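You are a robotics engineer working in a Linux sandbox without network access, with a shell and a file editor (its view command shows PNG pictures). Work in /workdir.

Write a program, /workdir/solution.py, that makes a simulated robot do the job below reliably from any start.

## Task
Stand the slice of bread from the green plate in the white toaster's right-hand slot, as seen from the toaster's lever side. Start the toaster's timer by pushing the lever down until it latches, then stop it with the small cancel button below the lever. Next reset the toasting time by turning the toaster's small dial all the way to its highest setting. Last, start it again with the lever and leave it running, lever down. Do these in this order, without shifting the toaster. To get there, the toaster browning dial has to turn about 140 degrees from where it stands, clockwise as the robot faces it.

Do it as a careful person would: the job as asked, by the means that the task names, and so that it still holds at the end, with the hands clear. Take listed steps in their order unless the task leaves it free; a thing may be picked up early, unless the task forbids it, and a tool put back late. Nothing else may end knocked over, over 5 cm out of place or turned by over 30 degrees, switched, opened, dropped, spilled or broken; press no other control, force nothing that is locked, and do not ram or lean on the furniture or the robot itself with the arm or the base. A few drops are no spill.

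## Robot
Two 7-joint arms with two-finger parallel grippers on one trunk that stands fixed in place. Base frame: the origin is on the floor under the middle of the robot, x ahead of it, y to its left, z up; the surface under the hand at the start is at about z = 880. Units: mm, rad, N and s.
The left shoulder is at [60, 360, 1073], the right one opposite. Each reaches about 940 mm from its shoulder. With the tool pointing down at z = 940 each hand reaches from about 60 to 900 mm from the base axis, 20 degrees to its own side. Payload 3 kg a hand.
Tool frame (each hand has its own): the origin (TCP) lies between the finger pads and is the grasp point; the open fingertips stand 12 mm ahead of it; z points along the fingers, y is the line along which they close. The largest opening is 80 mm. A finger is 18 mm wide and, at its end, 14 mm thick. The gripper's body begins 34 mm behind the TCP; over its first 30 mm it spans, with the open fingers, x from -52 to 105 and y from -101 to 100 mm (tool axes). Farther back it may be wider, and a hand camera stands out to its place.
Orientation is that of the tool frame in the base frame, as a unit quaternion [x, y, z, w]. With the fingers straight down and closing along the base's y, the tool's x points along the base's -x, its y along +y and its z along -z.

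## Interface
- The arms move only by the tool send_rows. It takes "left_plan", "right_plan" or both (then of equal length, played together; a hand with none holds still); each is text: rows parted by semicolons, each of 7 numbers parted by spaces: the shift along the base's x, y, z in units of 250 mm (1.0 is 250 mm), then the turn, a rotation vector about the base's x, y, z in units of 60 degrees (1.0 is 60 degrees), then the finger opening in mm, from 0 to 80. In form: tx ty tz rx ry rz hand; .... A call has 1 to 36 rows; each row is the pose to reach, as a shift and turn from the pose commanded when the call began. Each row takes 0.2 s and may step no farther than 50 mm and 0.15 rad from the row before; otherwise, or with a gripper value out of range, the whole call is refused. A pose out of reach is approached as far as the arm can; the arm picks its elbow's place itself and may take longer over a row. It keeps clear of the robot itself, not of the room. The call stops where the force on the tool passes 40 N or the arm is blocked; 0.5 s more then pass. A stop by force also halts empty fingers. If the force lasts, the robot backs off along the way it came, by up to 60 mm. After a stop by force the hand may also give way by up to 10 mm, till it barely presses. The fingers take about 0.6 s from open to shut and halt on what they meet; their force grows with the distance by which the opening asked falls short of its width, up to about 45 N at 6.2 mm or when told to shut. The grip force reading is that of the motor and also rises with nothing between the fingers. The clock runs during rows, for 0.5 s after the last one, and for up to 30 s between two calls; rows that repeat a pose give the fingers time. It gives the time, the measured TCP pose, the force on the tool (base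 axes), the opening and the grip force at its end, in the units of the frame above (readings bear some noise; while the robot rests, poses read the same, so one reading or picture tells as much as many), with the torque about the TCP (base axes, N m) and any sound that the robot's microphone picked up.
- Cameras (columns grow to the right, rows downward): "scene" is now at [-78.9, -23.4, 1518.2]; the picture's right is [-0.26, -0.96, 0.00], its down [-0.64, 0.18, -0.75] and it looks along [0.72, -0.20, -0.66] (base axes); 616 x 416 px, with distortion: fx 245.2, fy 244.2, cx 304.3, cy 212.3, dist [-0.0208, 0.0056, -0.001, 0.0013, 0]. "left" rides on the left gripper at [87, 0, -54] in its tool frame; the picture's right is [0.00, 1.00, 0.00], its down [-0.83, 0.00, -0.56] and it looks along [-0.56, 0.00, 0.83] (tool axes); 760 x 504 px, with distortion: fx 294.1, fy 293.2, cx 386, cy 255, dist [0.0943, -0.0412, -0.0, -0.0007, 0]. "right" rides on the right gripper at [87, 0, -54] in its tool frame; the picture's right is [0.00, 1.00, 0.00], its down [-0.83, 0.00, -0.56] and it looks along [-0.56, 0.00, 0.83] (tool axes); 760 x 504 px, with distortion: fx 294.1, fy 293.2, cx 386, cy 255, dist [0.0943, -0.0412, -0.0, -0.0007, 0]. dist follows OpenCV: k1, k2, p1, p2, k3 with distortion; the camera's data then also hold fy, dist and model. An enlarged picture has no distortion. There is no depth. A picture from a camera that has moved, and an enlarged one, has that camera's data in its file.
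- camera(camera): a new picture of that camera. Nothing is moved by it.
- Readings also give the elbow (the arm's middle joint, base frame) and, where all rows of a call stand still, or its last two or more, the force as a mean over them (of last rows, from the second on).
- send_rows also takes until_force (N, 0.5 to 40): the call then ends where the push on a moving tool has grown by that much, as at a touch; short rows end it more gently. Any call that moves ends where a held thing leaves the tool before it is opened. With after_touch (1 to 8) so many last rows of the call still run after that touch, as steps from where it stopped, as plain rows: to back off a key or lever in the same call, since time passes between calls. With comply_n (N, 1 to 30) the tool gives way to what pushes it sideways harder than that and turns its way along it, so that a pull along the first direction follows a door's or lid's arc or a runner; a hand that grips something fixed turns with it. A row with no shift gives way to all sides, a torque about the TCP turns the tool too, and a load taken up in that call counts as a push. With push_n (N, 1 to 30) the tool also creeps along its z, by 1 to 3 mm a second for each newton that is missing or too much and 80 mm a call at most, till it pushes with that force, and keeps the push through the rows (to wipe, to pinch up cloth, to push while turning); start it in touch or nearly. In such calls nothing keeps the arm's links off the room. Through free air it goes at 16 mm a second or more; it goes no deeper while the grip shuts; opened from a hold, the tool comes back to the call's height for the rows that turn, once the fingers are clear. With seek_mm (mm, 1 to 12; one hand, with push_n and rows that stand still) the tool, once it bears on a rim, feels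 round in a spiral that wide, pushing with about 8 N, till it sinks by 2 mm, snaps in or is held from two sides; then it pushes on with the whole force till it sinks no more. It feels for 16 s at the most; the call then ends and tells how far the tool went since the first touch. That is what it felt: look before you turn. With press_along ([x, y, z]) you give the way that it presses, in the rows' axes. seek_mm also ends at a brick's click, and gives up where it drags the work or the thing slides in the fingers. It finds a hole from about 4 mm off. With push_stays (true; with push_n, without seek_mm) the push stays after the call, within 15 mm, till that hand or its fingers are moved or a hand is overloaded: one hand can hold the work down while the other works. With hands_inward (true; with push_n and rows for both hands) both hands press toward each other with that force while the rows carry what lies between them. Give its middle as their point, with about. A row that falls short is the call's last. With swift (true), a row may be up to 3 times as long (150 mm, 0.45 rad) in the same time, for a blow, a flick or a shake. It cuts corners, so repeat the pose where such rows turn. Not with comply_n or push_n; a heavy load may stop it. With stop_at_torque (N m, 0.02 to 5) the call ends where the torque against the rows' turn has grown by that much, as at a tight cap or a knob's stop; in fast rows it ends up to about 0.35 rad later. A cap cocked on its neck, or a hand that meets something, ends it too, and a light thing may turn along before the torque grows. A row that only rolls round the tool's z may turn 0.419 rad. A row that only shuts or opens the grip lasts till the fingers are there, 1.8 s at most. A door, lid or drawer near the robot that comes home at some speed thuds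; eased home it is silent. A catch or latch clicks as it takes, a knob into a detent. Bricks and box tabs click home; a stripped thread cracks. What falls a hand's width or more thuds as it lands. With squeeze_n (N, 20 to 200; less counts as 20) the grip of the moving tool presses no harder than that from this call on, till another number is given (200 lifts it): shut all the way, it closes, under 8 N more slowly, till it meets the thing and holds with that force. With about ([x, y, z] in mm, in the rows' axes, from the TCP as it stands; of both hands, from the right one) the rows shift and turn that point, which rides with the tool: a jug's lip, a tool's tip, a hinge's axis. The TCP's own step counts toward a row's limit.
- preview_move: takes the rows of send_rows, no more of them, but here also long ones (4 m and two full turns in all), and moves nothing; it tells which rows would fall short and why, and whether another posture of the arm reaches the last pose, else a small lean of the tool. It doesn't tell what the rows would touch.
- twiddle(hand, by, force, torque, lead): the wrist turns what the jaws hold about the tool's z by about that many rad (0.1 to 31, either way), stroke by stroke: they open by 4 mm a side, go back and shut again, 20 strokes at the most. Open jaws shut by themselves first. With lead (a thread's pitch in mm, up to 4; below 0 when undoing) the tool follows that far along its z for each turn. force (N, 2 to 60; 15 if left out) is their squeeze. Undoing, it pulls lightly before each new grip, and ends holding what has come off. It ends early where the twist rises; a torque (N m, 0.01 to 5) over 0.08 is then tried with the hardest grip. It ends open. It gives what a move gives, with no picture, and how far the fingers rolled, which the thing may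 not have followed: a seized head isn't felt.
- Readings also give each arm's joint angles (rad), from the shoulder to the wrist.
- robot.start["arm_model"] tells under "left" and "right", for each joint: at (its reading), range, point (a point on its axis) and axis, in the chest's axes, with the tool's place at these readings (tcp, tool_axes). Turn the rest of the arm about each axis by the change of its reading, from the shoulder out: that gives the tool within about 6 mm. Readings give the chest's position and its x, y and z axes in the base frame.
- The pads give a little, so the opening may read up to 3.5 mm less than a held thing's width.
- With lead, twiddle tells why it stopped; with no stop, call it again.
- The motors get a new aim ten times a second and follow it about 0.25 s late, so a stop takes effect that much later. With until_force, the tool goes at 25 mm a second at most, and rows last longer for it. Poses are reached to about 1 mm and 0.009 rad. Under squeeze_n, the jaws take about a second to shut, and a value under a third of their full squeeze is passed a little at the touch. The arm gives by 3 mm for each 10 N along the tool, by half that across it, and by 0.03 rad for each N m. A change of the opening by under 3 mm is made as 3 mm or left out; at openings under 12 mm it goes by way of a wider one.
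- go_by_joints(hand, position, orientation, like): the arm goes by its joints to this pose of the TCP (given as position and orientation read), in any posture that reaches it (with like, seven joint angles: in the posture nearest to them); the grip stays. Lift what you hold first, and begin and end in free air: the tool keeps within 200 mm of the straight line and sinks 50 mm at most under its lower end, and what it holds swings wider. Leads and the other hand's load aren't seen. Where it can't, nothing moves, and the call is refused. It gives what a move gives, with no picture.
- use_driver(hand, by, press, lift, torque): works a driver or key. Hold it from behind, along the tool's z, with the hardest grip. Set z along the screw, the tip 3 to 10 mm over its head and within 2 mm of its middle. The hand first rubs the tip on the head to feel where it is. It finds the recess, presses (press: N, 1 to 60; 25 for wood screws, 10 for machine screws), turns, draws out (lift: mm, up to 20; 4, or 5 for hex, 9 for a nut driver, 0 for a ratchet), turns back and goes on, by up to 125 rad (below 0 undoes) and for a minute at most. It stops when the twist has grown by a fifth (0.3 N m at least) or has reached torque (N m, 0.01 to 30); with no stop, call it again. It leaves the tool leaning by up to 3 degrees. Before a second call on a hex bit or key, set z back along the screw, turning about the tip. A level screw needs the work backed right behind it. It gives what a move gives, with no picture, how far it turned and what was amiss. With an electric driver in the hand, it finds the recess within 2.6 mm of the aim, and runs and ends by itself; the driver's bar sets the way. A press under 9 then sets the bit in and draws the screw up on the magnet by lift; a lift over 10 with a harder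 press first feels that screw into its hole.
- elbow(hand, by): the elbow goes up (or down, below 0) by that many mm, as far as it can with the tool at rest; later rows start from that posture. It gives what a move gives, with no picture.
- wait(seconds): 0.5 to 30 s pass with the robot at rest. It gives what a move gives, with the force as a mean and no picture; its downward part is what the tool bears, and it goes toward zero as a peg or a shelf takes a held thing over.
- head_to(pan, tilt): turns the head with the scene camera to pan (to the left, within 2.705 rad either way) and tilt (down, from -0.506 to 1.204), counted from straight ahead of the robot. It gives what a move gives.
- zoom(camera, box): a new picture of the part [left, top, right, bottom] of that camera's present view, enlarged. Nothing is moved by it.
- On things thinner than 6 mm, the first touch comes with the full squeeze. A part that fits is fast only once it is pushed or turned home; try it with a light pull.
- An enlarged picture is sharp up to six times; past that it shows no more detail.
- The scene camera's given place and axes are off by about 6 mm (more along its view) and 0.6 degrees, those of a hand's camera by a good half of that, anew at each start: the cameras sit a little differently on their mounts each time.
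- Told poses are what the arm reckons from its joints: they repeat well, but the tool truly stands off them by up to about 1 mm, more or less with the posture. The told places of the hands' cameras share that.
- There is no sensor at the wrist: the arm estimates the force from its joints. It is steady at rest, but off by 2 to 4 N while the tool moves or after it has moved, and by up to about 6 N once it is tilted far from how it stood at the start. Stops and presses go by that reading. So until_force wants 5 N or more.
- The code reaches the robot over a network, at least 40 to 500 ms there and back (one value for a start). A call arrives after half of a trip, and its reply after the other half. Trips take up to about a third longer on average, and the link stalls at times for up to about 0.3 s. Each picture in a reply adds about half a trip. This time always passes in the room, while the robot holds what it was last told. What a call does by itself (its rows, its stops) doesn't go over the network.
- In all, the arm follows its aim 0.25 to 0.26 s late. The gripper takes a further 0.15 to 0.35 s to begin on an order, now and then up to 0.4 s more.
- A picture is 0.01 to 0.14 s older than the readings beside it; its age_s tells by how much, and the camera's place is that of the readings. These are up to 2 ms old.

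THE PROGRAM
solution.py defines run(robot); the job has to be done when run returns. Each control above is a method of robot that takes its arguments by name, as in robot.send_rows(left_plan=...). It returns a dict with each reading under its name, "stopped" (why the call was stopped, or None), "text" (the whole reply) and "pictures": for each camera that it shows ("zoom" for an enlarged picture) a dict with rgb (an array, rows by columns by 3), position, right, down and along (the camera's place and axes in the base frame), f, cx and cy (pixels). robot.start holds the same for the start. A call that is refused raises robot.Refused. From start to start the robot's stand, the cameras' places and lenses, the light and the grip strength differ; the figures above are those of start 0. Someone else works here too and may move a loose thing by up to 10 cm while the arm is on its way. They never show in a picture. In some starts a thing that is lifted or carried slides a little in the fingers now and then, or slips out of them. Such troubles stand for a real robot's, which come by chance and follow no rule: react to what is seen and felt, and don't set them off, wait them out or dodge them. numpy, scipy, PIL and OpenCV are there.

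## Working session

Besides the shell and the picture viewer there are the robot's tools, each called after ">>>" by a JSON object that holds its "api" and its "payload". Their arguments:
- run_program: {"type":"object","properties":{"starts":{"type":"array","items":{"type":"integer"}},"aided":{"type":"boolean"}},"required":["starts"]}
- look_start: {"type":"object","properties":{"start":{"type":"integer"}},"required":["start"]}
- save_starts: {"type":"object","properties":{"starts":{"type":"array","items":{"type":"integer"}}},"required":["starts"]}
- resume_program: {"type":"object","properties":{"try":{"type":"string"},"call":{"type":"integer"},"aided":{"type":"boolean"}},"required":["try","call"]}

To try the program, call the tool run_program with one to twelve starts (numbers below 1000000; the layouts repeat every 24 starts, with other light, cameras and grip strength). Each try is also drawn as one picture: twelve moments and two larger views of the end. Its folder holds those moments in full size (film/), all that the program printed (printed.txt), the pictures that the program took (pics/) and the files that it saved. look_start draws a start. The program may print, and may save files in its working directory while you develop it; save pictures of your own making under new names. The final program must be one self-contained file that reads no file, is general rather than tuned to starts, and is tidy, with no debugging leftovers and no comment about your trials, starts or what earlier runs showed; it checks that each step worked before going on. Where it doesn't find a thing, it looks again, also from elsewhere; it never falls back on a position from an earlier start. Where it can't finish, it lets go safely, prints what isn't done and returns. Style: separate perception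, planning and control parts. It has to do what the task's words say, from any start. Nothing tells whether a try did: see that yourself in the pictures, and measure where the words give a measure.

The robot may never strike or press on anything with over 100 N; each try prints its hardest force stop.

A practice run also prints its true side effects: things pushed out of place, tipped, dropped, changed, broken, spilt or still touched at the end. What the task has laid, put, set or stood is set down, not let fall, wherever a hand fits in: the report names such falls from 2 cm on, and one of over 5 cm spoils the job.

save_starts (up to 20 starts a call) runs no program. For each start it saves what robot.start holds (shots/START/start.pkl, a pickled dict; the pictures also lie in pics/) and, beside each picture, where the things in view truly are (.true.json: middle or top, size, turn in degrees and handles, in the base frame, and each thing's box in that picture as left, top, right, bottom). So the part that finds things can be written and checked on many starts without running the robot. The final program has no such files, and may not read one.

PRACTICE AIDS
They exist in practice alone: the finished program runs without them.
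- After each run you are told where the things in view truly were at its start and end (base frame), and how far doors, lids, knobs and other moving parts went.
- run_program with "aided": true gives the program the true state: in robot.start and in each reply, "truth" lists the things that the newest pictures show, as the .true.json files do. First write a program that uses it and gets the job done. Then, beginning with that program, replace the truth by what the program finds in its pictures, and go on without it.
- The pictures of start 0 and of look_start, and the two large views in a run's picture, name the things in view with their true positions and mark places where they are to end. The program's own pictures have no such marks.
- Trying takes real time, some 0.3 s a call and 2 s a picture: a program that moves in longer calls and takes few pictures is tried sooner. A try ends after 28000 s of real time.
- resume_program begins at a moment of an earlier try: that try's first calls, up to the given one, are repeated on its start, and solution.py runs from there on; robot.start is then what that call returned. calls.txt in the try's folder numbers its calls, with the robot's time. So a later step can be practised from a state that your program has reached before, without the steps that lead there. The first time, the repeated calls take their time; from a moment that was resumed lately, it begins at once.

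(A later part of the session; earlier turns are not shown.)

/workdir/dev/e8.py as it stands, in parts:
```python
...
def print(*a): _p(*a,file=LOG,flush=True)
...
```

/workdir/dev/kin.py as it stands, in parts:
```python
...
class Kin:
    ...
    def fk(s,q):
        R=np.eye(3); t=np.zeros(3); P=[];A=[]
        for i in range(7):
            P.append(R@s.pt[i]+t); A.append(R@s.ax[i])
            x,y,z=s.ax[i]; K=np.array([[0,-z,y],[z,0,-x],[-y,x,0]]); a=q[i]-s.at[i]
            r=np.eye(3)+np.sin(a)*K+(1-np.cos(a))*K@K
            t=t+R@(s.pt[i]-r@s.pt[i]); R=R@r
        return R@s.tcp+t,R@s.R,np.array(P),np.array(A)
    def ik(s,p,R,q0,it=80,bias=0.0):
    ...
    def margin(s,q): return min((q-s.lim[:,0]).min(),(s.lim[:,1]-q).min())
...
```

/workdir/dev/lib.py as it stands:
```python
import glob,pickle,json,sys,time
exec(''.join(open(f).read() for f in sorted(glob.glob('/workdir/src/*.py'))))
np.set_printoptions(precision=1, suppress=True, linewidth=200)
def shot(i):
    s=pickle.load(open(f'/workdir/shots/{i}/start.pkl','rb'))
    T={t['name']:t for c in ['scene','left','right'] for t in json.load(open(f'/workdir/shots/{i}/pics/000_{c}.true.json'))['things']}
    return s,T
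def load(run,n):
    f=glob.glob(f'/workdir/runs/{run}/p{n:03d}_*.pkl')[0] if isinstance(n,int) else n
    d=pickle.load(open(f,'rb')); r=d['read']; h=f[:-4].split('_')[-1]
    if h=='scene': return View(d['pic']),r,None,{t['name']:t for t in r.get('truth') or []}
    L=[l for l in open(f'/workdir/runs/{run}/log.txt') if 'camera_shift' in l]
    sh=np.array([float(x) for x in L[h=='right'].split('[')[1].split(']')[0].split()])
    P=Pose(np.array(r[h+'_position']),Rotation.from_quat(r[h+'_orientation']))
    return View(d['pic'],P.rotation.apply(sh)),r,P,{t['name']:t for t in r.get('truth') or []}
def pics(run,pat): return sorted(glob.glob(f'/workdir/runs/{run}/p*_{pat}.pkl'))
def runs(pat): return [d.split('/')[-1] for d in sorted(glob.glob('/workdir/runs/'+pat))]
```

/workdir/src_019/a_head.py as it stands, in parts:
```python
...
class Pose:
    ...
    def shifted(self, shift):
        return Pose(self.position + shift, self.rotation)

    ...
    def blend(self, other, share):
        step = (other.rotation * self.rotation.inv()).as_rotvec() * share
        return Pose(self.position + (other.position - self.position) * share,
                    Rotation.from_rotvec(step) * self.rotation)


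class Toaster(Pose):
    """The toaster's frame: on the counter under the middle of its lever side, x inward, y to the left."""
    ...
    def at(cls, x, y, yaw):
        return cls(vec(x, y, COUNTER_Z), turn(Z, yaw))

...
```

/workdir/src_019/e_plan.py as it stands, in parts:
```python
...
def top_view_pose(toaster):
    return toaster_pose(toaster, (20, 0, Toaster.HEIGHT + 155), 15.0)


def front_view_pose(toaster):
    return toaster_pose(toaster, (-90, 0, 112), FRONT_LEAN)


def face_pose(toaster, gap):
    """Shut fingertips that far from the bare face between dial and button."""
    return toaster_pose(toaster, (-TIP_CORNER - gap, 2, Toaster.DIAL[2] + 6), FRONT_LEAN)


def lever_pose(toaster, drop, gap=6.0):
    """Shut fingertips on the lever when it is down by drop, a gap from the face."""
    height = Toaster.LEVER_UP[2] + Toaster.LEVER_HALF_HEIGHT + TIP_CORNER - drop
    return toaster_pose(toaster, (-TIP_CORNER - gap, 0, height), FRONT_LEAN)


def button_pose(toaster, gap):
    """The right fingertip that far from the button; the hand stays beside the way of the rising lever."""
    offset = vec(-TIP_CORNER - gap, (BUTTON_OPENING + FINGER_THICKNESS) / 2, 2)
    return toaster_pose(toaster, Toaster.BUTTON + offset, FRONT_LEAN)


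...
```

```bash
cd /workdir && for s in 100 101 102 103; do grep -m1 locate_slots runs/019_start$s/log.txt; done; cut -c1-210 runs/019_start101/log.txt | sed -n 1,175p
```

```text
   > locate_slots toaster [665.4 109.4] 0.2
   > locate_slots toaster [664.6  61.1] -0.3
   > locate_slots toaster [715.8  60.4] 0.2
   > locate_slots toaster [665.  109.2] 0.3
   > camera_shift [ 5.7  1.8 -7. ]
   > camera_shift [-4.7  1.7  5.2]
1 survey send right 6 t 2.1 [539.8, -380.1, 1229.9] F [0.8, 2.0, 0.4] w 80.0 0.0 
   > find_plate [ 518.  -106.5  905. ]
   > find_toaster toaster [680.5  65.2] -0.1
2 survey send left 10 t 5.7 [700.1, 64.9, 1224.9] F [0.6, -1.3, -0.9] w 80.0 0.1 
3 survey camera left []
   > locate_slots toaster [664.6  61.1] -0.3
4 survey send left 14 t 11.0 [389.7, 250.3, 1190.3] F [-0.1, -0.7, -3.7] w 80.0 0.0 
5 rest send right 1 t 12.2 [539.8, -380.2, 1230.0] F [-0.3, 0.8, 0.7] w 80.0 0.2 
6 rest send left 1 t 13.5 [390.0, 249.9, 1190.4] F [-0.2, -0.9, -3.6] w 80.0 0.1 
7 find_slice send right 12 t 16.8 [496.7, -106.2, 1113.8] F [-1.4, -0.8, 1.0] w 80.0 0.0 
8 find_slice camera right []
   > find_plate [ 513.4 -109.7  905. ]
   > find_counter_edge (array([ 403. , -106.5,  880. ]), array([1., 0., 0.]))
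   > find_bread bread [ 515.3 -110.2  898. ] yaw 10.4 116x110
9 slide_to_ledge send right 12 t 21.7 [539.5, -380.6, 1230.2] F [-1.5, 0.9, -1.4] w 80.0 0.0 
10 slide_to_ledge go_b left 1 t 25.7 [332.8, -80.1, 1049.7] F [6.5, -3.7, -0.6] w 80.0 0.0 
11 slide_to_ledge send left 5 t 27.8 [302.3, -110.6, 925.2] F [4.7, -5.0, -2.5] w 52.1 0.1 
12 measure_slice send right 12 t 31.2 [531.8, -120.4, 1083.7] F [-1.3, -1.6, -0.9] w 80.0 0.0 
13 measure_slice camera right []
   > find_plate [ 514.1 -109.7  905. ]
   > find_bread bread [ 514.5 -110.6  903. ] yaw 9.9 114x108
   > find_bread bread [ 514.4 -110.   903. ] yaw 10.1 114x109
   > overhang -52.9261370304651
14 push send right 5 t 34.3 [592.2, -96.3, 984.1] F [-2.3, -0.3, 0.1] w 24.4 0.0 
15 slice_unmoved camera right []
   > still_lies True
16 push send right 2 t 36.5 [591.8, -96.8, 935.3] F [-1.3, 0.8, -0.4] w 24.4 0.1 
17 push send right 27 t 43.0 [497.3, -113.1, 906.0] F [0.0, 0.5, -0.9] w 24.4 0.1 
18 push send right 3 t 44.6 [504.9, -113.4, 976.0] F [-1.8, 0.9, -1.4] w 24.4 0.0 
19 measure_slice send right 5 t 46.6 [449.3, -135.0, 1083.8] F [0.1, 0.0, -0.5] w 80.0 0.1 
20 measure_slice camera right []
   > find_plate [ 512.8 -109.7  905. ]
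   > find_bread bread [ 432.3 -124.5  912.2] yaw 10.2 112x110
   > find_bread bread [ 432.8 -124.5  912.2] yaw 10.2 112x110
   > overhang 28.084380249479523
   > overhang 28.084380249479523
   > pinch_pose pose [ 386.2 -132.8  912.3]
21 pick_up send left 2 t 49.1 [345.1, -114.9, 905.8] F [2.5, -2.4, -0.7] w 52.1 0.0 
22 slice_unmoved camera right []
   > still_lies True
23 pick_up send left 7 t 52.4 [376.0, -128.3, 905.2] F [3.3, -4.7, -1.9] w 52.1 0.1 
24 pick_up send left 5 t 54.4 [386.0, -133.2, 912.3] F [4.2, -3.9, -1.8] w 35.9 0.0 
25 slice_unmoved camera right []
   > still_lies True
26 pick_up send right 12 t 58.6 [539.7, -381.0, 1229.6] F [-0.6, 1.8, -0.9] w 80.0 0.0 
27 pick_up send left 3 t 60.7 [385.9, -133.0, 912.2] F [5.2, -4.0, -0.6] w 5.0 4.1 stopped in row 3 (left hand): the held thing left the tool; the commanded pose is now the 
28 pick_up send left 3 t 62.3 [385.9, -133.0, 912.2] F [4.9, -4.1, -0.7] w 4.6 2.8 
29 pick_up send left 17 t 67.1 [489.0, -114.4, 1025.7] F [0.8, -1.3, -0.6] w 4.6 2.5 
30 pick_up send left 16 t 71.3 [488.9, -114.3, 1120.0] F [0.9, -3.3, -2.6] w 4.6 2.8 
   > overhang 28.084380249479523
31 insert send left 15 t 75.5 [635.6, 62.1, 1196.0] F [0.9, -4.3, -2.6] w 4.6 2.8 
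32 follow_toaster camera left []
   > locate_slots toaster [665.2  62.2] -1.3
33 insert send left 12 t 80.1 [789.8, 32.5, 1195.8] F [0.5, -2.6, -1.1] w 4.6 2.7 
34 steady_offset camera left []
   > hanging_offset -1.0
35 steady_offset camera left []
   > hanging_offset -1.0
36 insert send left 6 t 83.8 [790.4, 33.8, 1158.0] F [0.6, -2.0, -2.2] w 4.6 3.1 
37 insert send left 8 t 86.4 [789.3, 32.5, 1107.2] F [-0.1, -2.8, -2.2] w 4.6 2.6 
38 insert camera left []
   > hanging_offset -3.0
39 insert send left 3 t 89.9 [789.5, 32.9, 1107.1] F [-0.1, -2.8, -2.1] w 60.3 0.1 
40 insert send left 2 t 91.4 [789.3, 32.7, 1155.2] F [2.6, -4.4, -2.0] w 60.3 0.0 
41 insert send left 4 t 93.2 [694.5, 33.3, 1194.6] F [1.3, -2.3, -2.0] w 80.0 0.1 
42 insert camera left []
   > stands_in_right_slot True
43 find_controls send left 4 t 95.7 [614.7, 61.4, 1225.4] F [0.0, -1.7, -1.0] w 80.0 0.2 
44 follow_toaster camera left []
   > locate_slots toaster [665.   61.7] -1.1
45 find_controls send left 12 t 100.5 [574.9, 61.6, 992.5] F [0.9, -3.6, -2.4] w 80.0 0.0 
46 find_controls camera left []
   > locate_controls toaster [666.1  60. ] -0.3
47 find_controls send left 5 t 103.4 [636.4, 62.2, 923.4] F [1.3, -2.2, -1.0] w 0.0 31.5 
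48 find_controls send left 26 t 108.8 [653.8, 61.3, 923.5] F [0.8, -3.7, -1.3] w 0.0 32.2 stopped in row 21 (left hand): the force on the tool changed by as much as was asked; the 
49 find_controls send left 1 t 110.0 [649.2, 63.2, 923.8] F [1.0, -3.2, -1.4] w 0.0 31.6 
50 find_controls send left 17 t 112.8 [653.8, 62.1, 925.0] F [0.8, -3.6, -1.8] w 0.0 31.7 stopped in row 8 (left hand): the force on the tool changed by as much as was asked; the c
51 find_controls send left 1 t 114.1 [649.5, 62.9, 923.7] F [1.8, -4.0, -2.6] w 0.0 31.8 
52 find_controls send left 2 t 115.5 [604.1, 62.3, 923.3] F [1.9, -2.5, -2.5] w 0.0 31.9 
53 start_toaster send left 8 t 118.1 [647.4, 59.1, 1083.2] F [1.6, -1.3, -1.2] w 0.0 32.5 
54 start_toaster send left 21 t 123.3 [648.0, 59.6, 982.3] F [2.7, -2.4, -1.5] w 0.0 32.2 
55 start_toaster send left 1 t 124.5 [634.3, 59.8, 996.2] F [1.5, -2.7, -2.9] w 0.0 31.9 
56 start_toaster send left 2 t 125.9 [598.7, 60.0, 997.1] F [1.5, -2.5, -1.8] w 0.0 31.8 
57 lever_is send left 1 t 127.6 [577.8, 60.5, 991.6] F [1.8, -4.2, -2.0] w 79.6 0.0 
58 lever_is camera left []
   > locate_controls toaster [666.6  60.1] -0.3
   > lever_travel 1.0394736842105263
59 cancel send left 5 t 130.9 [644.4, 112.0, 919.9] F [3.3, -4.6, -2.5] w 29.8 0.0 
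60 cancel send left 8 t 133.8 [650.2, 111.4, 920.1] F [-0.5, -3.6, -2.9] w 29.8 0.0 stopped in row 8 (left hand): the force on the tool changed by as much as was asked; the c heard: pop, click
61 cancel send left 2 t 135.2 [605.5, 113.2, 919.3] F [2.3, -3.0, -2.3] w 29.8 0.1 
62 lever_is send left 4 t 137.1 [577.3, 60.0, 992.4] F [1.1, -2.6, -2.2] w 80.0 0.0 
63 lever_is camera left []
   > locate_controls toaster [666.   59.7] -0.3
   > lever_travel 0.06578947368421052
64 turn_dial elbo left 1 t 141.1 [577.7, 60.0, 992.9] F [1.3, -3.1, -1.2] w 80.0 0.1  1199.1 [1.342, 1.63] 0.11
65 read_dial send left 4 t 142.9 [616.0, 29.1, 920.5] F [3.0, -2.4, -1.2] w 33.8 0.3  1159.9 [1.29, 1.625] 0.09
66 read_dial camera left []
67 read_dial zoom left []
   > find_dial (array([656.7,  30.1, 916.2]), np.float64(100.73459130117658))
68 stroke_dial send left 9 t 147.7 [651.0, 30.0, 921.1] F [1.0, -1.4, -2.1] w 33.8 0.0  1124.0 [1.096, 1.649] 0.01
69 stroke_dial send left 3 t 149.6 [651.4, 30.5, 921.1] F [1.2, -1.9, -2.6] w 23.1 25.3  1124.0 [1.101, 1.655] 0.03
70 stroke_dial send left 4 t 151.4 [651.1, 29.1, 921.0] F [4.1, -4.7, -2.8] w 23.1 25.8  1171.9 [1.415, 1.456] 0.24
71 stroke_dial send left 3 t 153.3 [651.2, 29.1, 921.0] F [3.9, -3.5, -2.7] w 34.2 0.1  1171.9 [1.421, 1.463] 0.24
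72 stroke_dial send left 4 t 155.1 [651.3, 30.3, 921.8] F [1.5, -3.7, -0.2] w 34.2 0.0  1126.0 [1.094, 1.658] 0.08
73 stroke_dial send left 3 t 157.2 [651.4, 30.6, 921.6] F [1.7, -3.1, 0.0] w 23.3 26.1  1126.0 [1.094, 1.656] 0.04
74 stroke_dial send left 4 t 159.1 [651.2, 29.1, 921.6] F [3.0, -0.5, -2.2] w 23.3 26.6  heard: click 1174.8 [1.407, 1.463] 0.17
75 stroke_dial send left 3 t 160.9 [651.3, 29.1, 921.6] F [3.0, -1.1, -3.3] w 34.4 0.1  1174.8 [1.405, 1.464] 0.16
76 stroke_dial send left 4 t 162.7 [651.2, 29.9, 921.2] F [2.5, -3.9, -1.5] w 34.4 0.0  1125.0 [1.094, 1.653] 0.28
77 stroke_dial send left 3 t 164.7 [651.4, 30.7, 920.9] F [1.8, -3.5, -2.5] w 23.3 26.3  1125.0 [1.096, 1.653] 0.21
78 stroke_dial send left 4 t 166.6 [651.4, 29.3, 920.9] F [2.9, -2.1, -0.6] w 23.3 26.4  1173.0 [1.408, 1.457] 0.22
79 stroke_dial send left 3 t 168.6 [651.5, 29.3, 921.0] F [3.3, -2.3, -0.9] w 34.2 0.0  1173.0 [1.414, 1.464] 0.25
80 stroke_dial send left 4 t 170.5 [651.2, 29.9, 921.0] F [2.7, -3.7, -0.7] w 34.2 0.1  1125.0 [1.096, 1.66] 0.24
81 stroke_dial send left 3 t 172.4 [651.3, 30.3, 920.7] F [2.1, -2.9, -0.9] w 23.1 26.0  1125.9 [1.098, 1.658] 0.22
82 stroke_dial send left 4 t 174.3 [651.1, 28.8, 920.9] F [1.6, -2.5, 0.1] w 23.1 26.0  heard: click 1173.9 [1.408, 1.459] 0.08
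83 stroke_dial send left 3 t 176.3 [651.0, 29.1, 921.9] F [1.3, -2.3, -1.2] w 34.0 0.0  1174.1 [1.408, 1.466] 0.15
84 stroke_dial send left 4 t 178.4 [650.8, 30.2, 921.4] F [1.0, -2.0, -1.9] w 34.0 0.0  1126.0 [1.091, 1.655] -0.08
85 stroke_dial send left 3 t 180.6 [650.8, 30.3, 921.3] F [0.9, -1.6, -1.7] w 22.9 25.6  1126.0 [1.091, 1.655] -0.07
86 stroke_dial send left 4 t 182.4 [650.8, 28.9, 921.3] F [4.0, -4.1, -3.4] w 22.9 25.8  1175.0 [1.407, 1.464] 0.17
87 stroke_dial send left 3 t 184.4 [650.8, 28.9, 921.3] F [2.9, -2.1, -4.3] w 33.8 0.0  1175.3 [1.407, 1.464] 0.21
88 stroke_dial send left 4 t 186.4 [651.6, 30.1, 921.1] F [2.1, -4.1, -1.0] w 33.8 0.0  1130.0 [1.08, 1.662] 0.22
89 stroke_dial send left 3 t 188.4 [651.6, 30.0, 921.0] F [2.0, -4.0, -1.0] w 23.1 26.2  1130.0 [1.082, 1.66] 0.21
90 stroke_dial send left 4 t 190.4 [651.1, 28.7, 920.9] F [3.9, -3.9, -1.4] w 23.1 25.9  heard: click 1178.0 [1.398, 1.47] 0.09
91 stroke_dial send left 3 t 192.4 [651.1, 28.7, 920.9] F [3.3, -2.3, -2.3] w 33.8 0.1  1177.9 [1.398, 1.47] 0.23
92 stroke_dial send left 1 t 193.6 [628.5, 29.5, 924.8] F [2.5, -3.5, -2.1] w 33.8 0.1  1183.0 [1.431, 1.501] 0.42
93 read_dial send left 3 t 195.2 [615.5, 29.6, 921.0] F [1.6, -2.4, -2.3] w 33.8 0.0  1166.0 [1.272, 1.637] 0.2
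94 read_dial camera left []
95 read_dial zoom left []
   > find_dial (array([656.6,  29.2, 916.3]), np.float64(250.1645508471268))
96 turn_dial send left 4 t 199.0 [578.1, 59.6, 992.9] F [4.1, -4.1, -2.9] w 33.8 0.0  1202.2 [1.33, 1.628] 0.38
97 start_toaster send left 6 t 201.2 [648.0, 58.7, 1083.8] F [0.4, -2.2, -1.0] w 0.0 33.8 
98 start_toaster send left 21 t 206.5 [647.0, 58.6, 982.8] F [1.3, -3.3, -1.9] w 0.0 34.0 
99 start_toaster send left 1 t 207.7 [633.5, 59.8, 997.2] F [1.3, -3.8, -2.8] w 0.0 34.3 
100 start_toaster send left 2 t 209.1 [598.2, 59.1, 997.2] F [1.3, -3.1, -2.8] w 0.0 34.2 
101 lever_is send left 1 t 210.8 [577.7, 59.1, 992.6] F [1.8, -2.8, -1.9] w 80.0 0.1 
102 lever_is camera left []
   > locate_controls toaster [667.4  59.3] -0.3
   > lever_travel 1.0263157894736843
103 stand_clear send left 6 t 213.9 [527.6, 59.6, 1142.4] F [1.5, -2.3, -1.3] w 80.0 0.0 
```

```bash
cd /workdir && cat dev/t23.py; ls runs/019_start101
```

```text
from lib import *
from kin import Kin
for run in runs('01[89]_*'):
    o=[]
    L=open(f'/workdir/runs/{run}/log.txt').read().split('locate_slots toaster [')[1].split(']')[0].split()
    t=Toaster.at(667.5 if float(L[0])<690 else 717.5,60 if float(L[1])<85 else 110,0)
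    for f in pics(run,'survey_left')[:1]+pics(run,'follow_toaster_left'):
        v,r,P,T=load(run,f); t0=time.time()
        g=locate_slots(v,t); h=locate_slots(v,Toaster.at(t.position[0]+40,t.position[1]-60,8))
        o.append(f'{(g.position-t.position)[:2]} {g.yaw:.1f} /{h.gap(g)[0] if h else -1:.0f}')
    print(run,' | '.join(o),round((time.time()-t0)/2,1))
np.set_printoptions(precision=2)
s,T=shot(14); K=Kin(s,'left')
for (x,y),q0 in (((667.5,110),[-1.29,0.01,1.75,1.75,-0.14,1.16,0.51]),((667.5,60),[0.11,0.08,0.44,1.65,-0.18,1.2,0.58]),((717.5,60),[0.2,0.24,0.35,1.44,-0.23,1.25,0.57])):
    t=Toaster.at(x,y,0); p=front_view_pose(t).shifted(150*Z-50*X)
    q,e=K.ik(p.position,p.rotation,[-1.05,0.95,1.75,2.3,-1.75,1.0,1.5]); P=K.fk(q)[2]
    path=np.array([K.fk(np.array(q0)+(q-q0)*u)[0] for u in np.linspace(0,1,6)])
    print(q,P[3].round(),path.round().tolist())
    for nm,p in (('front',front_view_pose(t)),('face',face_pose(t,0)),('lever up',lever_pose(t,-25)),('lever dn',lever_pose(t,76)),('button',button_pose(t,0)),('dial-',dial_pose(t,-14)),('dial+',dial_pose(t,15))):
        q,e=K.ik(p.position,p.rotation,q); P=K.fk(q)[2]; print('    ',nm,q,'m',round(K.margin(q),2),P[3].round(),P[5].round())
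calls.txt
film
film.png
log.txt
p003_survey_left.pkl
p008_find_slice_right.pkl
p013_measure_slice_right.pkl
p015_slice_unmoved_right.pkl
p020_measure_slice_right.pkl
p022_slice_unmoved_right.pkl
p025_slice_unmoved_right.pkl
p032_follow_toaster_left.pkl
p034_steady_offset_left.pkl
p035_steady_offset_left.pkl
p038_insert_left.pkl
p042_insert_left.pkl
p044_follow_toaster_left.pkl
p046_find_controls_left.pkl
p058_lever_is_left.pkl
p063_lever_is_left.pkl
p066_read_dial_left.pkl
p067_read_dial_left.pkl
p094_read_dial_left.pkl
p095_read_dial_left.pkl
p102_lever_is_left.pkl
pics
printed.txt
solution.py
```

```bash
cd /workdir && cat > dev/t24.py <<'E'
from lib import *
np.set_printoptions(precision=2)
for run in ('019_start100','019_start103','019_start101','019_start102'):
    print(run)
    for f in sorted(glob.glob(f'/workdir/runs/{run}/p*.pkl')):
        r=pickle.load(open(f,'rb'))['read']
        if 'zoom' in f: continue
        print('  ',f.split('/')[-1][:-4].ljust(28),np.array(r['left_joint angles']),np.array(r['left_elbow']).round(),np.array(r['left_position']).round())
E
cd dev && python t24.py | uniq -f1 | cut -c1-160; grep -n "elbo\|reach" ../runs/019_start10[036]/log.txt | cut -c1-260
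```

```text
019_start100
   p003_survey_left             [ 0.27  0.23  0.15  1.45 -0.15  1.23  0.45] [ 202.  308. 1363.] [ 689.  114. 1225.]
   p008_find_slice_right        [ 0.24 -0.67  0.07  2.39  0.04  1.42  0.28] [ -70.  386. 1371.] [ 390.  250. 1190.]
   p013_measure_slice_right     [ 1.14  0.25  0.26  2.64 -2.1   1.5   1.32] [ 106.  210. 1359.] [303. -61. 925.]
   p015_slice_unmoved_right     [ 1.14  0.25  0.26  2.64 -2.1   1.5   1.32] [ 106.  210. 1359.] [302. -61. 925.]
   p020_measure_slice_right     [ 1.14  0.25  0.26  2.64 -2.1   1.5   1.32] [ 106.  210. 1359.] [303. -61. 925.]
   p022_slice_unmoved_right     [ 1.04  0.26  0.19  2.6  -2.28  1.3   1.4 ] [ 126.  214. 1358.] [343. -68. 905.]
   p025_slice_unmoved_right     [ 0.99  0.29  0.15  2.5  -2.36  1.23  1.37] [ 141.  212. 1352.] [384. -86. 912.]
   p032_follow_toaster_left     [-1.38  0.22  1.91  2.   -0.69  0.77  0.88] [ 144.  386. 1387.] [ 636.  110. 1192.]
   p034_steady_offset_left      [-2.06 -0.61  2.2   1.37  0.38  0.82  0.2 ] [ 222.  196. 1304.] [ 791.   82. 1191.]
   p040_insert_left             [-2.05 -0.65  2.24  1.53  0.43  0.62  0.18] [ 224.  182. 1292.] [ 790.   82. 1102.]
   p044_insert_left             [-1.59 -0.32  1.93  1.79  0.09  0.68  0.38] [ 140.  236. 1365.] [ 695.   82. 1196.]
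   p046_follow_toaster_left     [-1.29  0.01  1.75  1.75 -0.14  1.16  0.51] [ 135.  327. 1389.] [ 616.  110. 1226.]
   p048_find_controls_left      [-1.71 -0.11  2.09  2.35 -1.46  0.2   1.81] [ 141.  296. 1383.] [575. 110. 993.]
   p060_lever_is_left           [-1.72 -0.13  2.1   2.34 -1.44  0.18  1.8 ] [ 143.  291. 1381.] [578. 109. 992.]
   p065_lever_is_left           [-1.27 -0.43  1.68  2.48 -0.52 -0.09  1.1 ] [  97.  201. 1356.] [578. 110. 992.]
   p068_read_dial_left          [-1.32 -1.13  1.88  2.14  1.65  0.4  -0.44] [  63.   54. 1186.] [616.  79. 921.]
   p096_read_dial_left          [-1.45 -0.87  2.06  2.14  1.52  0.15 -0.48] [ 101.   87. 1247.] [616.  81. 920.]
   p104_lever_is_left           [-1.19 -0.7   1.83  2.36  1.33  0.1  -0.4 ] [  52.  126. 1301.] [578. 109. 992.]
019_start103
   p003_survey_left             [ 0.25  0.24  0.17  1.44 -0.15  1.23  0.44] [ 205.  309. 1361.] [ 694.  116. 1224.]
   p008_find_slice_right        [ 0.21 -0.67  0.08  2.39  0.05  1.43  0.27] [ -71.  382. 1371.] [ 390.  250. 1190.]
   p013_measure_slice_right     [ 1.14  0.25  0.27  2.64 -2.09  1.5   1.31] [ 106.  209. 1359.] [302. -61. 925.]
   p022_slice_unmoved_right     [ 1.03  0.27  0.2   2.59 -2.29  1.3   1.4 ] [ 129.  213. 1357.] [348. -69. 905.]
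   p025_slice_unmoved_right     [ 1.03  0.3   0.11  2.49 -2.36  1.22  1.38] [ 140.  209. 1351.] [389. -87. 912.]
   p032_follow_toaster_left     [-1.19  0.38  1.8   1.97 -0.89  0.9   0.99] [ 171.  422. 1374.] [ 635.  108. 1193.]
   p034_steady_offset_left      [-0.32  0.68  1.08  1.3  -1.02  1.07  0.84] [ 300.  362. 1294.] [ 790.   81. 1192.]
   p038_insert_left             [-0.34  0.72  1.02  1.45 -1.11  0.92  0.96] [ 311.  375. 1281.] [ 790.   82. 1104.]
   p042_insert_left             [-0.67  0.42  1.33  1.72 -0.9   0.94  0.95] [ 224.  389. 1354.] [ 695.   82. 1194.]
   p044_follow_toaster_left     [-0.98  0.39  1.67  1.71 -0.57  1.28  0.77] [ 190.  408. 1369.] [ 615.  109. 1224.]
   p046_find_controls_left      [-1.52 -0.17  1.89  2.36 -1.37  0.14  1.76] [ 134.  278. 1380.] [575. 109. 992.]
   p058_lever_is_left           [-1.27 -0.44  1.68  2.48 -0.49 -0.09  1.08] [  97.  200. 1356.] [579. 110. 992.]
   p063_lever_is_left           [-1.28 -0.43  1.68  2.48 -0.53 -0.09  1.12] [  97.  201. 1356.] [578. 110. 992.]
   p066_read_dial_left          [-1.33 -1.12  1.89  2.14  1.64  0.38 -0.43] [  65.   54. 1188.] [617.  80. 920.]
   p094_read_dial_left          [-1.46 -0.86  2.08  2.14  1.48  0.14 -0.45] [ 102.   88. 1248.] [617.  81. 921.]
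   p102_lever_is_left           [-1.2  -0.68  1.84  2.36  1.33  0.08 -0.4 ] [  56.  131. 1306.] [578. 112. 992.]
019_start101
   p003_survey_left             [ 0.3   0.34  0.21  1.29 -0.2   1.29  0.52] [ 230.  290. 1343.] [ 700.   65. 1225.]
   p008_find_slice_right        [ 0.21 -0.67  0.08  2.39  0.05  1.43  0.27] [ -71.  382. 1371.] [ 390.  250. 1190.]
   p013_measure_slice_right     [ 1.2   0.33  0.22  2.5  -2.08  1.48  1.26] [ 108.  187. 1346.] [ 303. -110.  925.]
   p022_slice_unmoved_right     [ 1.1   0.34  0.17  2.46 -2.25  1.28  1.34] [ 130.  192. 1344.] [ 345. -115.  906.]
   p025_slice_unmoved_right     [ 1.05  0.37  0.13  2.37 -2.32  1.21  1.31] [ 145.  189. 1338.] [ 386. -133.  912.]
   p032_follow_toaster_left     [ 0.12  0.    0.4   1.93 -0.43  0.74  0.77] [ 132.  319. 1389.] [ 636.   62. 1196.]
   p034_steady_offset_left      [ 0.22  0.54  0.35  1.2  -0.55  0.95  0.69] [ 277.  282. 1304.] [ 790.   32. 1196.]
   p038_insert_left             [ 0.19  0.56  0.35  1.39 -0.64  0.76  0.8 ] [ 285.  288. 1299.] [ 789.   32. 1107.]
   p042_insert_left             [ 0.16  0.22  0.4   1.66 -0.52  0.81  0.8 ] [ 197.  305. 1364.] [ 694.   33. 1195.]
   p044_follow_toaster_left     [ 0.11  0.08  0.44  1.65 -0.18  1.2   0.58] [ 155.  314. 1382.] [ 615.   61. 1225.]
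   p046_find_controls_left      [-0.01  0.13  0.53  2.27 -1.46  0.39  1.79] [ 171.  320. 1377.] [575.  62. 992.]
   p058_lever_is_left           [ 0.03  0.14  0.49  2.26 -1.48  0.4   1.81] [ 174.  318. 1376.] [578.  60. 992.]
   p063_lever_is_left           [-0.01  0.14  0.54  2.27 -1.46  0.41  1.78] [ 174.  319. 1376.] [577.  60. 992.]
   p066_read_dial_left          [-0.65  1.26  1.46  2.12 -2.1   1.29  1.62] [ 352.  478. 1160.] [616.  29. 920.]
   p094_read_dial_left          [-0.65  1.24  1.45  2.12 -2.09  1.27  1.64] [ 350.  477. 1166.] [616.  30. 921.]
   p102_lever_is_left           [-0.83  1.16  1.63  2.3  -2.01  1.32  1.64] [ 316.  516. 1204.] [578.  59. 993.]
019_start102
   p003_survey_left             [ 0.31  0.57  0.2   0.94 -0.23  1.41  0.49] [ 282.  270. 1295.] [ 751.   64. 1224.]
   p008_find_slice_right        [ 0.19 -0.68  0.1   2.39  0.06  1.43  0.26] [ -73.  377. 1371.] [ 390.  249. 1190.]
   p013_measure_slice_right     [ 1.14  0.34  0.15  2.46 -2.2   1.41  1.27] [ 126.  188. 1343.] [ 354. -110.  925.]
   p015_slice_unmoved_right     [ 1.14  0.34  0.15  2.46 -2.2   1.41  1.27] [ 126.  188. 1343.] [ 354. -109.  925.]
   p029_slice_unmoved_right     [ 1.05  0.37  0.11  2.39 -2.35  1.21  1.34] [ 148.  190. 1337.] [ 396. -120.  905.]
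   p032_slice_unmoved_right     [ 1.    0.41  0.08  2.28 -2.41  1.13  1.33] [ 164.  186. 1329.] [ 438. -138.  913.]
   p039_follow_toaster_left     [ 0.22  0.14  0.28  1.76 -0.45  0.76  0.75] [ 175.  310. 1375.] [ 685.   61. 1195.]
   p041_steady_offset_left      [ 0.33  0.79  0.24  0.78 -0.47  1.07  0.58] [ 320.  251. 1238.] [ 840.   33. 1194.]
   p047_insert_left             [ 0.3   0.74  0.21  1.08 -0.51  0.82  0.68] [ 316.  263. 1251.] [ 840.   33. 1105.]
   p051_insert_left             [ 0.26  0.37  0.28  1.45 -0.5   0.85  0.74] [ 236.  290. 1339.] [ 746.   33. 1195.]
   p053_follow_toaster_left     [ 0.2   0.24  0.35  1.44 -0.23  1.25  0.57] [ 202.  303. 1362.] [ 665.   60. 1226.]
   p055_find_controls_left      [ 0.29  0.25  0.24  2.1  -1.35  0.45  1.73] [ 205.  297. 1359.] [627.  43. 992.]
   p067_lever_is_left           [ 0.33  0.24  0.17  2.11 -1.35  0.42  1.73] [ 201.  297. 1361.] [627.  54. 992.]
   p072_lever_is_left           [ 0.34  0.24  0.17  2.11 -1.36  0.42  1.74] [ 200.  297. 1361.] [627.  54. 992.]
   p075_read_dial_left          [-0.56  1.29  1.42  1.95 -2.09  1.28  1.6 ] [ 363.  454. 1150.] [668.  26. 920.]
   p103_read_dial_left          [-0.56  1.25  1.41  1.95 -2.07  1.26  1.62] [ 361.  452. 1160.] [667.  27. 920.]
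   p111_lever_is_left           [-0.73  1.15  1.57  2.14 -2.    1.31  1.64] [ 329.  492. 1203.] [627.  56. 992.]
../runs/019_start100/log.txt:101:66 turn_dial elbo left 1 t 114.1 [577.8, 109.0, 991.7] F [1.6, 1.2, -1.8] w 79.9 0.0  left hand out of reach, approached as far as the arm can: row 1 1229.1 [0.379, -0.478] 0.08
../runs/019_start103/log.txt:97:64 turn_dial elbo left 1 t 126.5 [578.6, 109.0, 992.3] F [1.6, -2.4, 0.4] w 80.1 0.1  left hand out of reach, approached as far as the arm can: row 1 1229.0 [0.379, -0.475] 0.12
../runs/019_start106/log.txt:105:68 turn_dial elbo left 1 t 112.3 [578.6, 55.4, 992.1] F [1.0, -0.7, 0.3] w 79.8 0.1  1189.1 [1.424, 1.669] 0.16
```

```bash
cd /workdir && cat > dev/t25.py <<'E'
from lib import *
from kin import Kin
np.set_printoptions(precision=2)
s,T=shot(14); K=Kin(s,'left')
print(K.lim.T)
cases=(((667.5,110),[-1.29,0.01,1.75,1.75,-0.14,1.16,0.51]),((667.5,110),[-0.98,0.39,1.67,1.71,-0.57,1.28,0.77]),((667.5,110),[0.1,0.02,0.36,1.75,-0.14,1.16,0.51]),((667.5,60),[0.11,0.08,0.44,1.65,-0.18,1.2,0.58]),((717.5,60),[0.2,0.24,0.35,1.44,-0.23,1.25,0.57]))
for like in ([-0.7,0.4,1.4,1.7,-0.6,1.3,0.8],[-0.75,0.7,1.55,1.7,-0.85,1.45,0.85],[-0.6,1.1,1.55,1.7,-1.2,1.6,0.9]):
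  print('like',like)
  for (x,y),q0 in cases:
    t=Toaster.at(x,y,0); p=top_view_pose(t).shifted(-70*X)
    q0,_=K.ik(p.position,p.rotation,q0)
    q,e=K.ik(p.position,p.rotation,like); P=K.fk(q)[2]
    path=np.array([K.fk(np.array(q0)+(q-q0)*u)[0] for u in np.linspace(0,1,7)])-p.position
    print('  ',x,y,q,P[3].round(),'dev',path.min(0).round(),path.max(0).round())
    if like[1]>.6:
      prev=p; o=[]
      for nm,pp in (('f+',front_view_pose(t).shifted(150*Z)),('front',front_view_pose(t)),('face',face_pose(t,0)),('lever up',lever_pose(t,-25)),('lever dn',lever_pose(t,76)),('button',button_pose(t,0)),('front',front_view_pose(t))):
        for u in np.linspace(0,1,8):
            b=prev.blend(pp,u); q,e=K.ik(b.position,b.rotation,q)
        prev=pp; P=K.fk(q)[2]; o.append(f'{nm} m{K.margin(q):.2f} q6 {q[5]:.2f} {P[3].round()}')
      print('        ',' | '.join(o[1::2]),q)
E
cd dev && python t25.py
```

```text
[[-2.86 -1.73 -2.86  0.1  -2.86 -0.58 -3.65]
 [ 2.86  1.73  2.86  3.04  2.86  3.12  2.08]]
like [-0.7, 0.4, 1.4, 1.7, -0.6, 1.3, 0.8]
   667.5 110 [-0.99  0.31  1.63  1.71 -0.48  1.25  0.71] [ 178.  391. 1376.] dev [-5. -0. -0.] [-0.  2. 10.]
   667.5 110 [-0.99  0.31  1.63  1.71 -0.48  1.25  0.71] [ 178.  391. 1376.] dev [-0. -0. -0.] [-0.  0.  0.]
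   667.5 110 [-0.99  0.31  1.63  1.71 -0.48  1.25  0.71] [ 178.  391. 1376.] dev [ -0. -12. -50.] [ 4.  0. -0.]
   667.5 60 [-0.69  0.37  1.45  1.61 -0.56  1.31  0.81] [ 208.  376. 1364.] dev [  0. -11. -38.] [ 1.  0. -0.]
   717.5 60 [-0.44  0.51  1.25  1.4  -0.67  1.38  0.79] [ 253.  364. 1336.] dev [ -2. -13. -33.] [-0.  0. -0.]
like [-0.75, 0.7, 1.55, 1.7, -0.85, 1.45, 0.85]
   667.5 110 [-0.9   0.61  1.74  1.68 -0.8   1.41  0.89] [ 229.  443. 1340.] dev [-14.  -1.  -0.] [-0.  2. 18.]
         front m0.29 q6 0.62 [ 201.  421. 1361.] | lever up m0.65 q6 0.66 [ 205.  427. 1357.] | button m0.26 q6 0.62 [ 270.  454. 1305.] [-0.94  0.32  1.41  2.34 -1.68  0.55  1.8 ]
   667.5 110 [-0.9   0.61  1.74  1.68 -0.8   1.41  0.89] [ 229.  443. 1340.] dev [-1. -1. -0.] [-0.  0.  0.]
         front m0.29 q6 0.62 [ 201.  421. 1361.] | lever up m0.65 q6 0.66 [ 205.  427. 1357.] | button m0.26 q6 0.62 [ 270.  454. 1305.] [-0.94  0.32  1.41  2.34 -1.68  0.55  1.8 ]
   667.5 110 [-0.9   0.61  1.74  1.68 -0.8   1.41  0.89] [ 229.  443. 1340.] dev [ -6. -33. -99.] [ 0.  0. -0.]
         front m0.29 q6 0.62 [ 201.  421. 1361.] | lever up m0.65 q6 0.66 [ 205.  427. 1357.] | button m0.26 q6 0.62 [ 270.  454. 1305.] [-0.94  0.32  1.41  2.34 -1.68  0.55  1.8 ]
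   667.5 60 [-0.7   0.61  1.63  1.58 -0.82  1.44  0.94] [ 248.  410. 1335.] dev [ -7. -27. -74.] [ 0.  0. -0.]
         front m0.27 q6 0.70 [ 223.  399. 1353.] | lever up m0.61 q6 0.74 [ 228.  406. 1349.] | button m0.25 q6 0.68 [ 286.  427. 1299.] [-0.71  0.39  1.31  2.26 -1.65  0.67  1.81]
   717.5 60 [-0.49  0.68  1.47  1.38 -0.88  1.49  0.88] [ 279.  385. 1314.] dev [ -8. -27. -59.] [-0.  0. -0.]
         front m0.36 q6 0.74 [ 259.  408. 1327.] | lever up m0.68 q6 0.80 [ 268.  410. 1320.] | button m0.37 q6 0.68 [ 310.  430. 1270.] [-0.62  0.54  1.21  2.12 -1.69  0.73  1.72]
like [-0.6, 1.1, 1.55, 1.7, -1.2, 1.6, 0.9]
   667.5 110 [-0.79  0.9   1.88  1.65 -1.09  1.62  1.01] [ 279.  470. 1288.] dev [-29.  -7.  -0.] [-0.  0. 25.]
         front m0.41 q6 1.08 [ 264.  529. 1264.] | lever up m0.65 q6 1.09 [ 268.  515. 1271.] | button m0.45 q6 0.94 [ 288.  538. 1223.] [-1.01  0.91  1.62  2.37 -1.91  1.06  1.68]
   667.5 110 [-0.79  0.9   1.88  1.65 -1.09  1.62  1.01] [ 279.  470. 1288.] dev [-8. -6. -0.] [-0.  0.  1.]
         front m0.41 q6 1.08 [ 264.  529. 1264.] | lever up m0.65 q6 1.09 [ 268.  515. 1271.] | button m0.45 q6 0.94 [ 288.  538. 1223.] [-1.01  0.91  1.62  2.37 -1.91  1.06  1.68]
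   667.5 110 [-0.79  0.9   1.88  1.65 -1.09  1.62  1.01] [ 279.  470. 1288.] dev [ -28.  -63. -142.] [-0.  0.  0.]
         front m0.41 q6 1.08 [ 264.  529. 1264.] | lever up m0.65 q6 1.09 [ 268.  515. 1271.] | button m0.45 q6 0.94 [ 288.  538. 1223.] [-1.01  0.91  1.62  2.37 -1.91  1.06  1.68]
   667.5 60 [-0.63  0.88  1.81  1.56 -1.1   1.64  1.05] [ 295.  431. 1288.] dev [ -27.  -53. -113.] [ 0.  0. -0.]
         front m0.36 q6 1.10 [ 286.  486. 1272.] | lever up m0.61 q6 1.11 [ 287.  475. 1277.] | button m0.39 q6 0.96 [ 310.  498. 1231.] [-0.83  0.86  1.55  2.28 -1.87  1.08  1.73]
   717.5 60 [-0.48  0.91  1.7   1.36 -1.15  1.65  0.96] [ 312.  400. 1276.] dev [-25. -53. -94.] [-0.  0. -0.]
         front m0.44 q6 1.07 [ 304.  477. 1256.] | lever up m0.69 q6 1.09 [ 309.  460. 1259.] | button m0.49 q6 0.94 [ 328.  488. 1209.] [-0.75  0.92  1.47  2.14 -1.89  1.06  1.64]
```

```bash
cd /workdir && python - <<'E'
import json
for i in (0,1,2,4):
    T={t['name']:t for c in ['scene','left','right'] for t in json.load(open(f'shots/{i}/pics/000_{c}.true.json'))['things']}
    print(i,[(k,v.get('centre') or v.get('top'),v.get('size')) for k,v in T.items()])
E
```

```text
0 [('slice of bread', [566.0, -109.0, 898.0], None), ('toaster lever', [821.0, 60.0, 1006.0], None), ('toaster cancel button', [715.0, 90.0, 918.0], None), ('toaster browning dial', [712.0, 30.0, 918.0], None), ('little oven temperature dial', [683.0, 269.0, 1072.0], None), ('little oven timer dial', [683.0, 269.0, 974.0], None), ('milk feeding bottle', [680.0, -300.0, 939.0], [53.0, 52.0, 118.0]), ('painted plate', [555.0, -410.0, 892.0], [180.0, 180.0, 25.0]), ('yoghurt milk glass', [725.0, -219.0, 911.0], [50.0, 51.0, 62.0]), ('lamb cube', [570.0, -432.0, 902.0], [28.0, 26.0, 22.0]), ('little oven door', [697.0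, 489.0, 1023.0], None), ('yoghurt maker cover', [890.0, -210.0, 994.0], [200.0, 190.0, 77.0]), ('yoghurt maker button', [791.0, -210.0, 896.0], None)]
1 [('slice of bread', [516.0, -59.0, 898.0], None), ('toaster lever', [771.0, 110.0, 1006.0], None), ('toaster cancel button', [665.0, 140.0, 918.0], None), ('toaster browning dial', [661.0, 80.0, 918.0], None), ('little oven temperature dial', [632.0, 319.0, 1072.0], None), ('little oven timer dial', [632.0, 319.0, 974.0], None), ('thyme drawer', [941.0, -214.0, 1332.0], None), ('bay drawer', [941.0, -114.0, 1332.0], None), ('nigella drawer', [941.0, -214.0, 1432.0], None), ('fenugreek drawer', [941.0, -114.0, 1432.0], None), ('milk feeding bottle', [630.0, -250.0, 939.0], [53.0, 52.0, 118.0]), ('clove drawer', [941.0, -14.0, 1332.0], None), ('yoghurt maker cover', [840.0, -160.0, 994.0], [200.0, 190.0, 77.0]), ('little oven door', [647.0, 539.0, 1023.0], None), ('yoghurt milk glass', [675.0, -169.0, 911.0], [50.0, 51.0, 62.0]), ('rosebud drawer', [941.0, -14.0, 1432.0], None)]
2 [('slice of bread', [516.0, -110.0, 898.0], None), ('toaster lever', [771.0, 60.0, 1006.0], None), ('toaster cancel button', [665.0, 90.0, 918.0], None), ('toaster browning dial', [662.0, 30.0, 918.0], None), ('little oven temperature dial', [633.0, 269.0, 1072.0], None), ('little oven timer dial', [633.0, 269.0, 974.0], None), ('little oven door', [647.0, 489.0, 1023.0], None), ('painted plate', [515.0, -110.0, 892.0], [220.0, 220.0, 25.0]), ('milk feeding bottle', [630.0, -300.0, 939.0], [53.0, 52.0, 118.0])]
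4 [('slice of bread', [516.0, -60.0, 898.0], None), ('toaster lever', [771.0, 110.0, 1006.0], None), ('toaster cancel button', [665.0, 140.0, 918.0], None), ('toaster browning dial', [662.0, 80.0, 918.0], None), ('little oven temperature dial', [633.0, 319.0, 1072.0], None), ('little oven timer dial', [633.0, 319.0, 974.0], None), ('little oven door', [647.0, 539.0, 1023.0], None), ('toaster', [802.0, 110.0, 975.0], [170.0, 270.0, 190.0]), ('thyme drawer', [941.0, -214.0, 1332.0], None), ('milk feeding bottle', [630.0, -250.0, 939.0], [53.0, 52.0, 118.0]), ('saffron drawer', [941.0, 86.0, 1332.0], None), ('bay drawer', [941.0, -114.0, 1332.0], None), ('lamb cube', [480.0, -360.0, 902.0], [28.0, 22.0, 22.0]), ('yoghurt milk glass', [675.0, -169.0, 911.0], [50.0, 51.0, 62.0]), ('yoghurt maker cover', [840.0, -160.0, 994.0], [200.0, 190.0, 77.0])]
```

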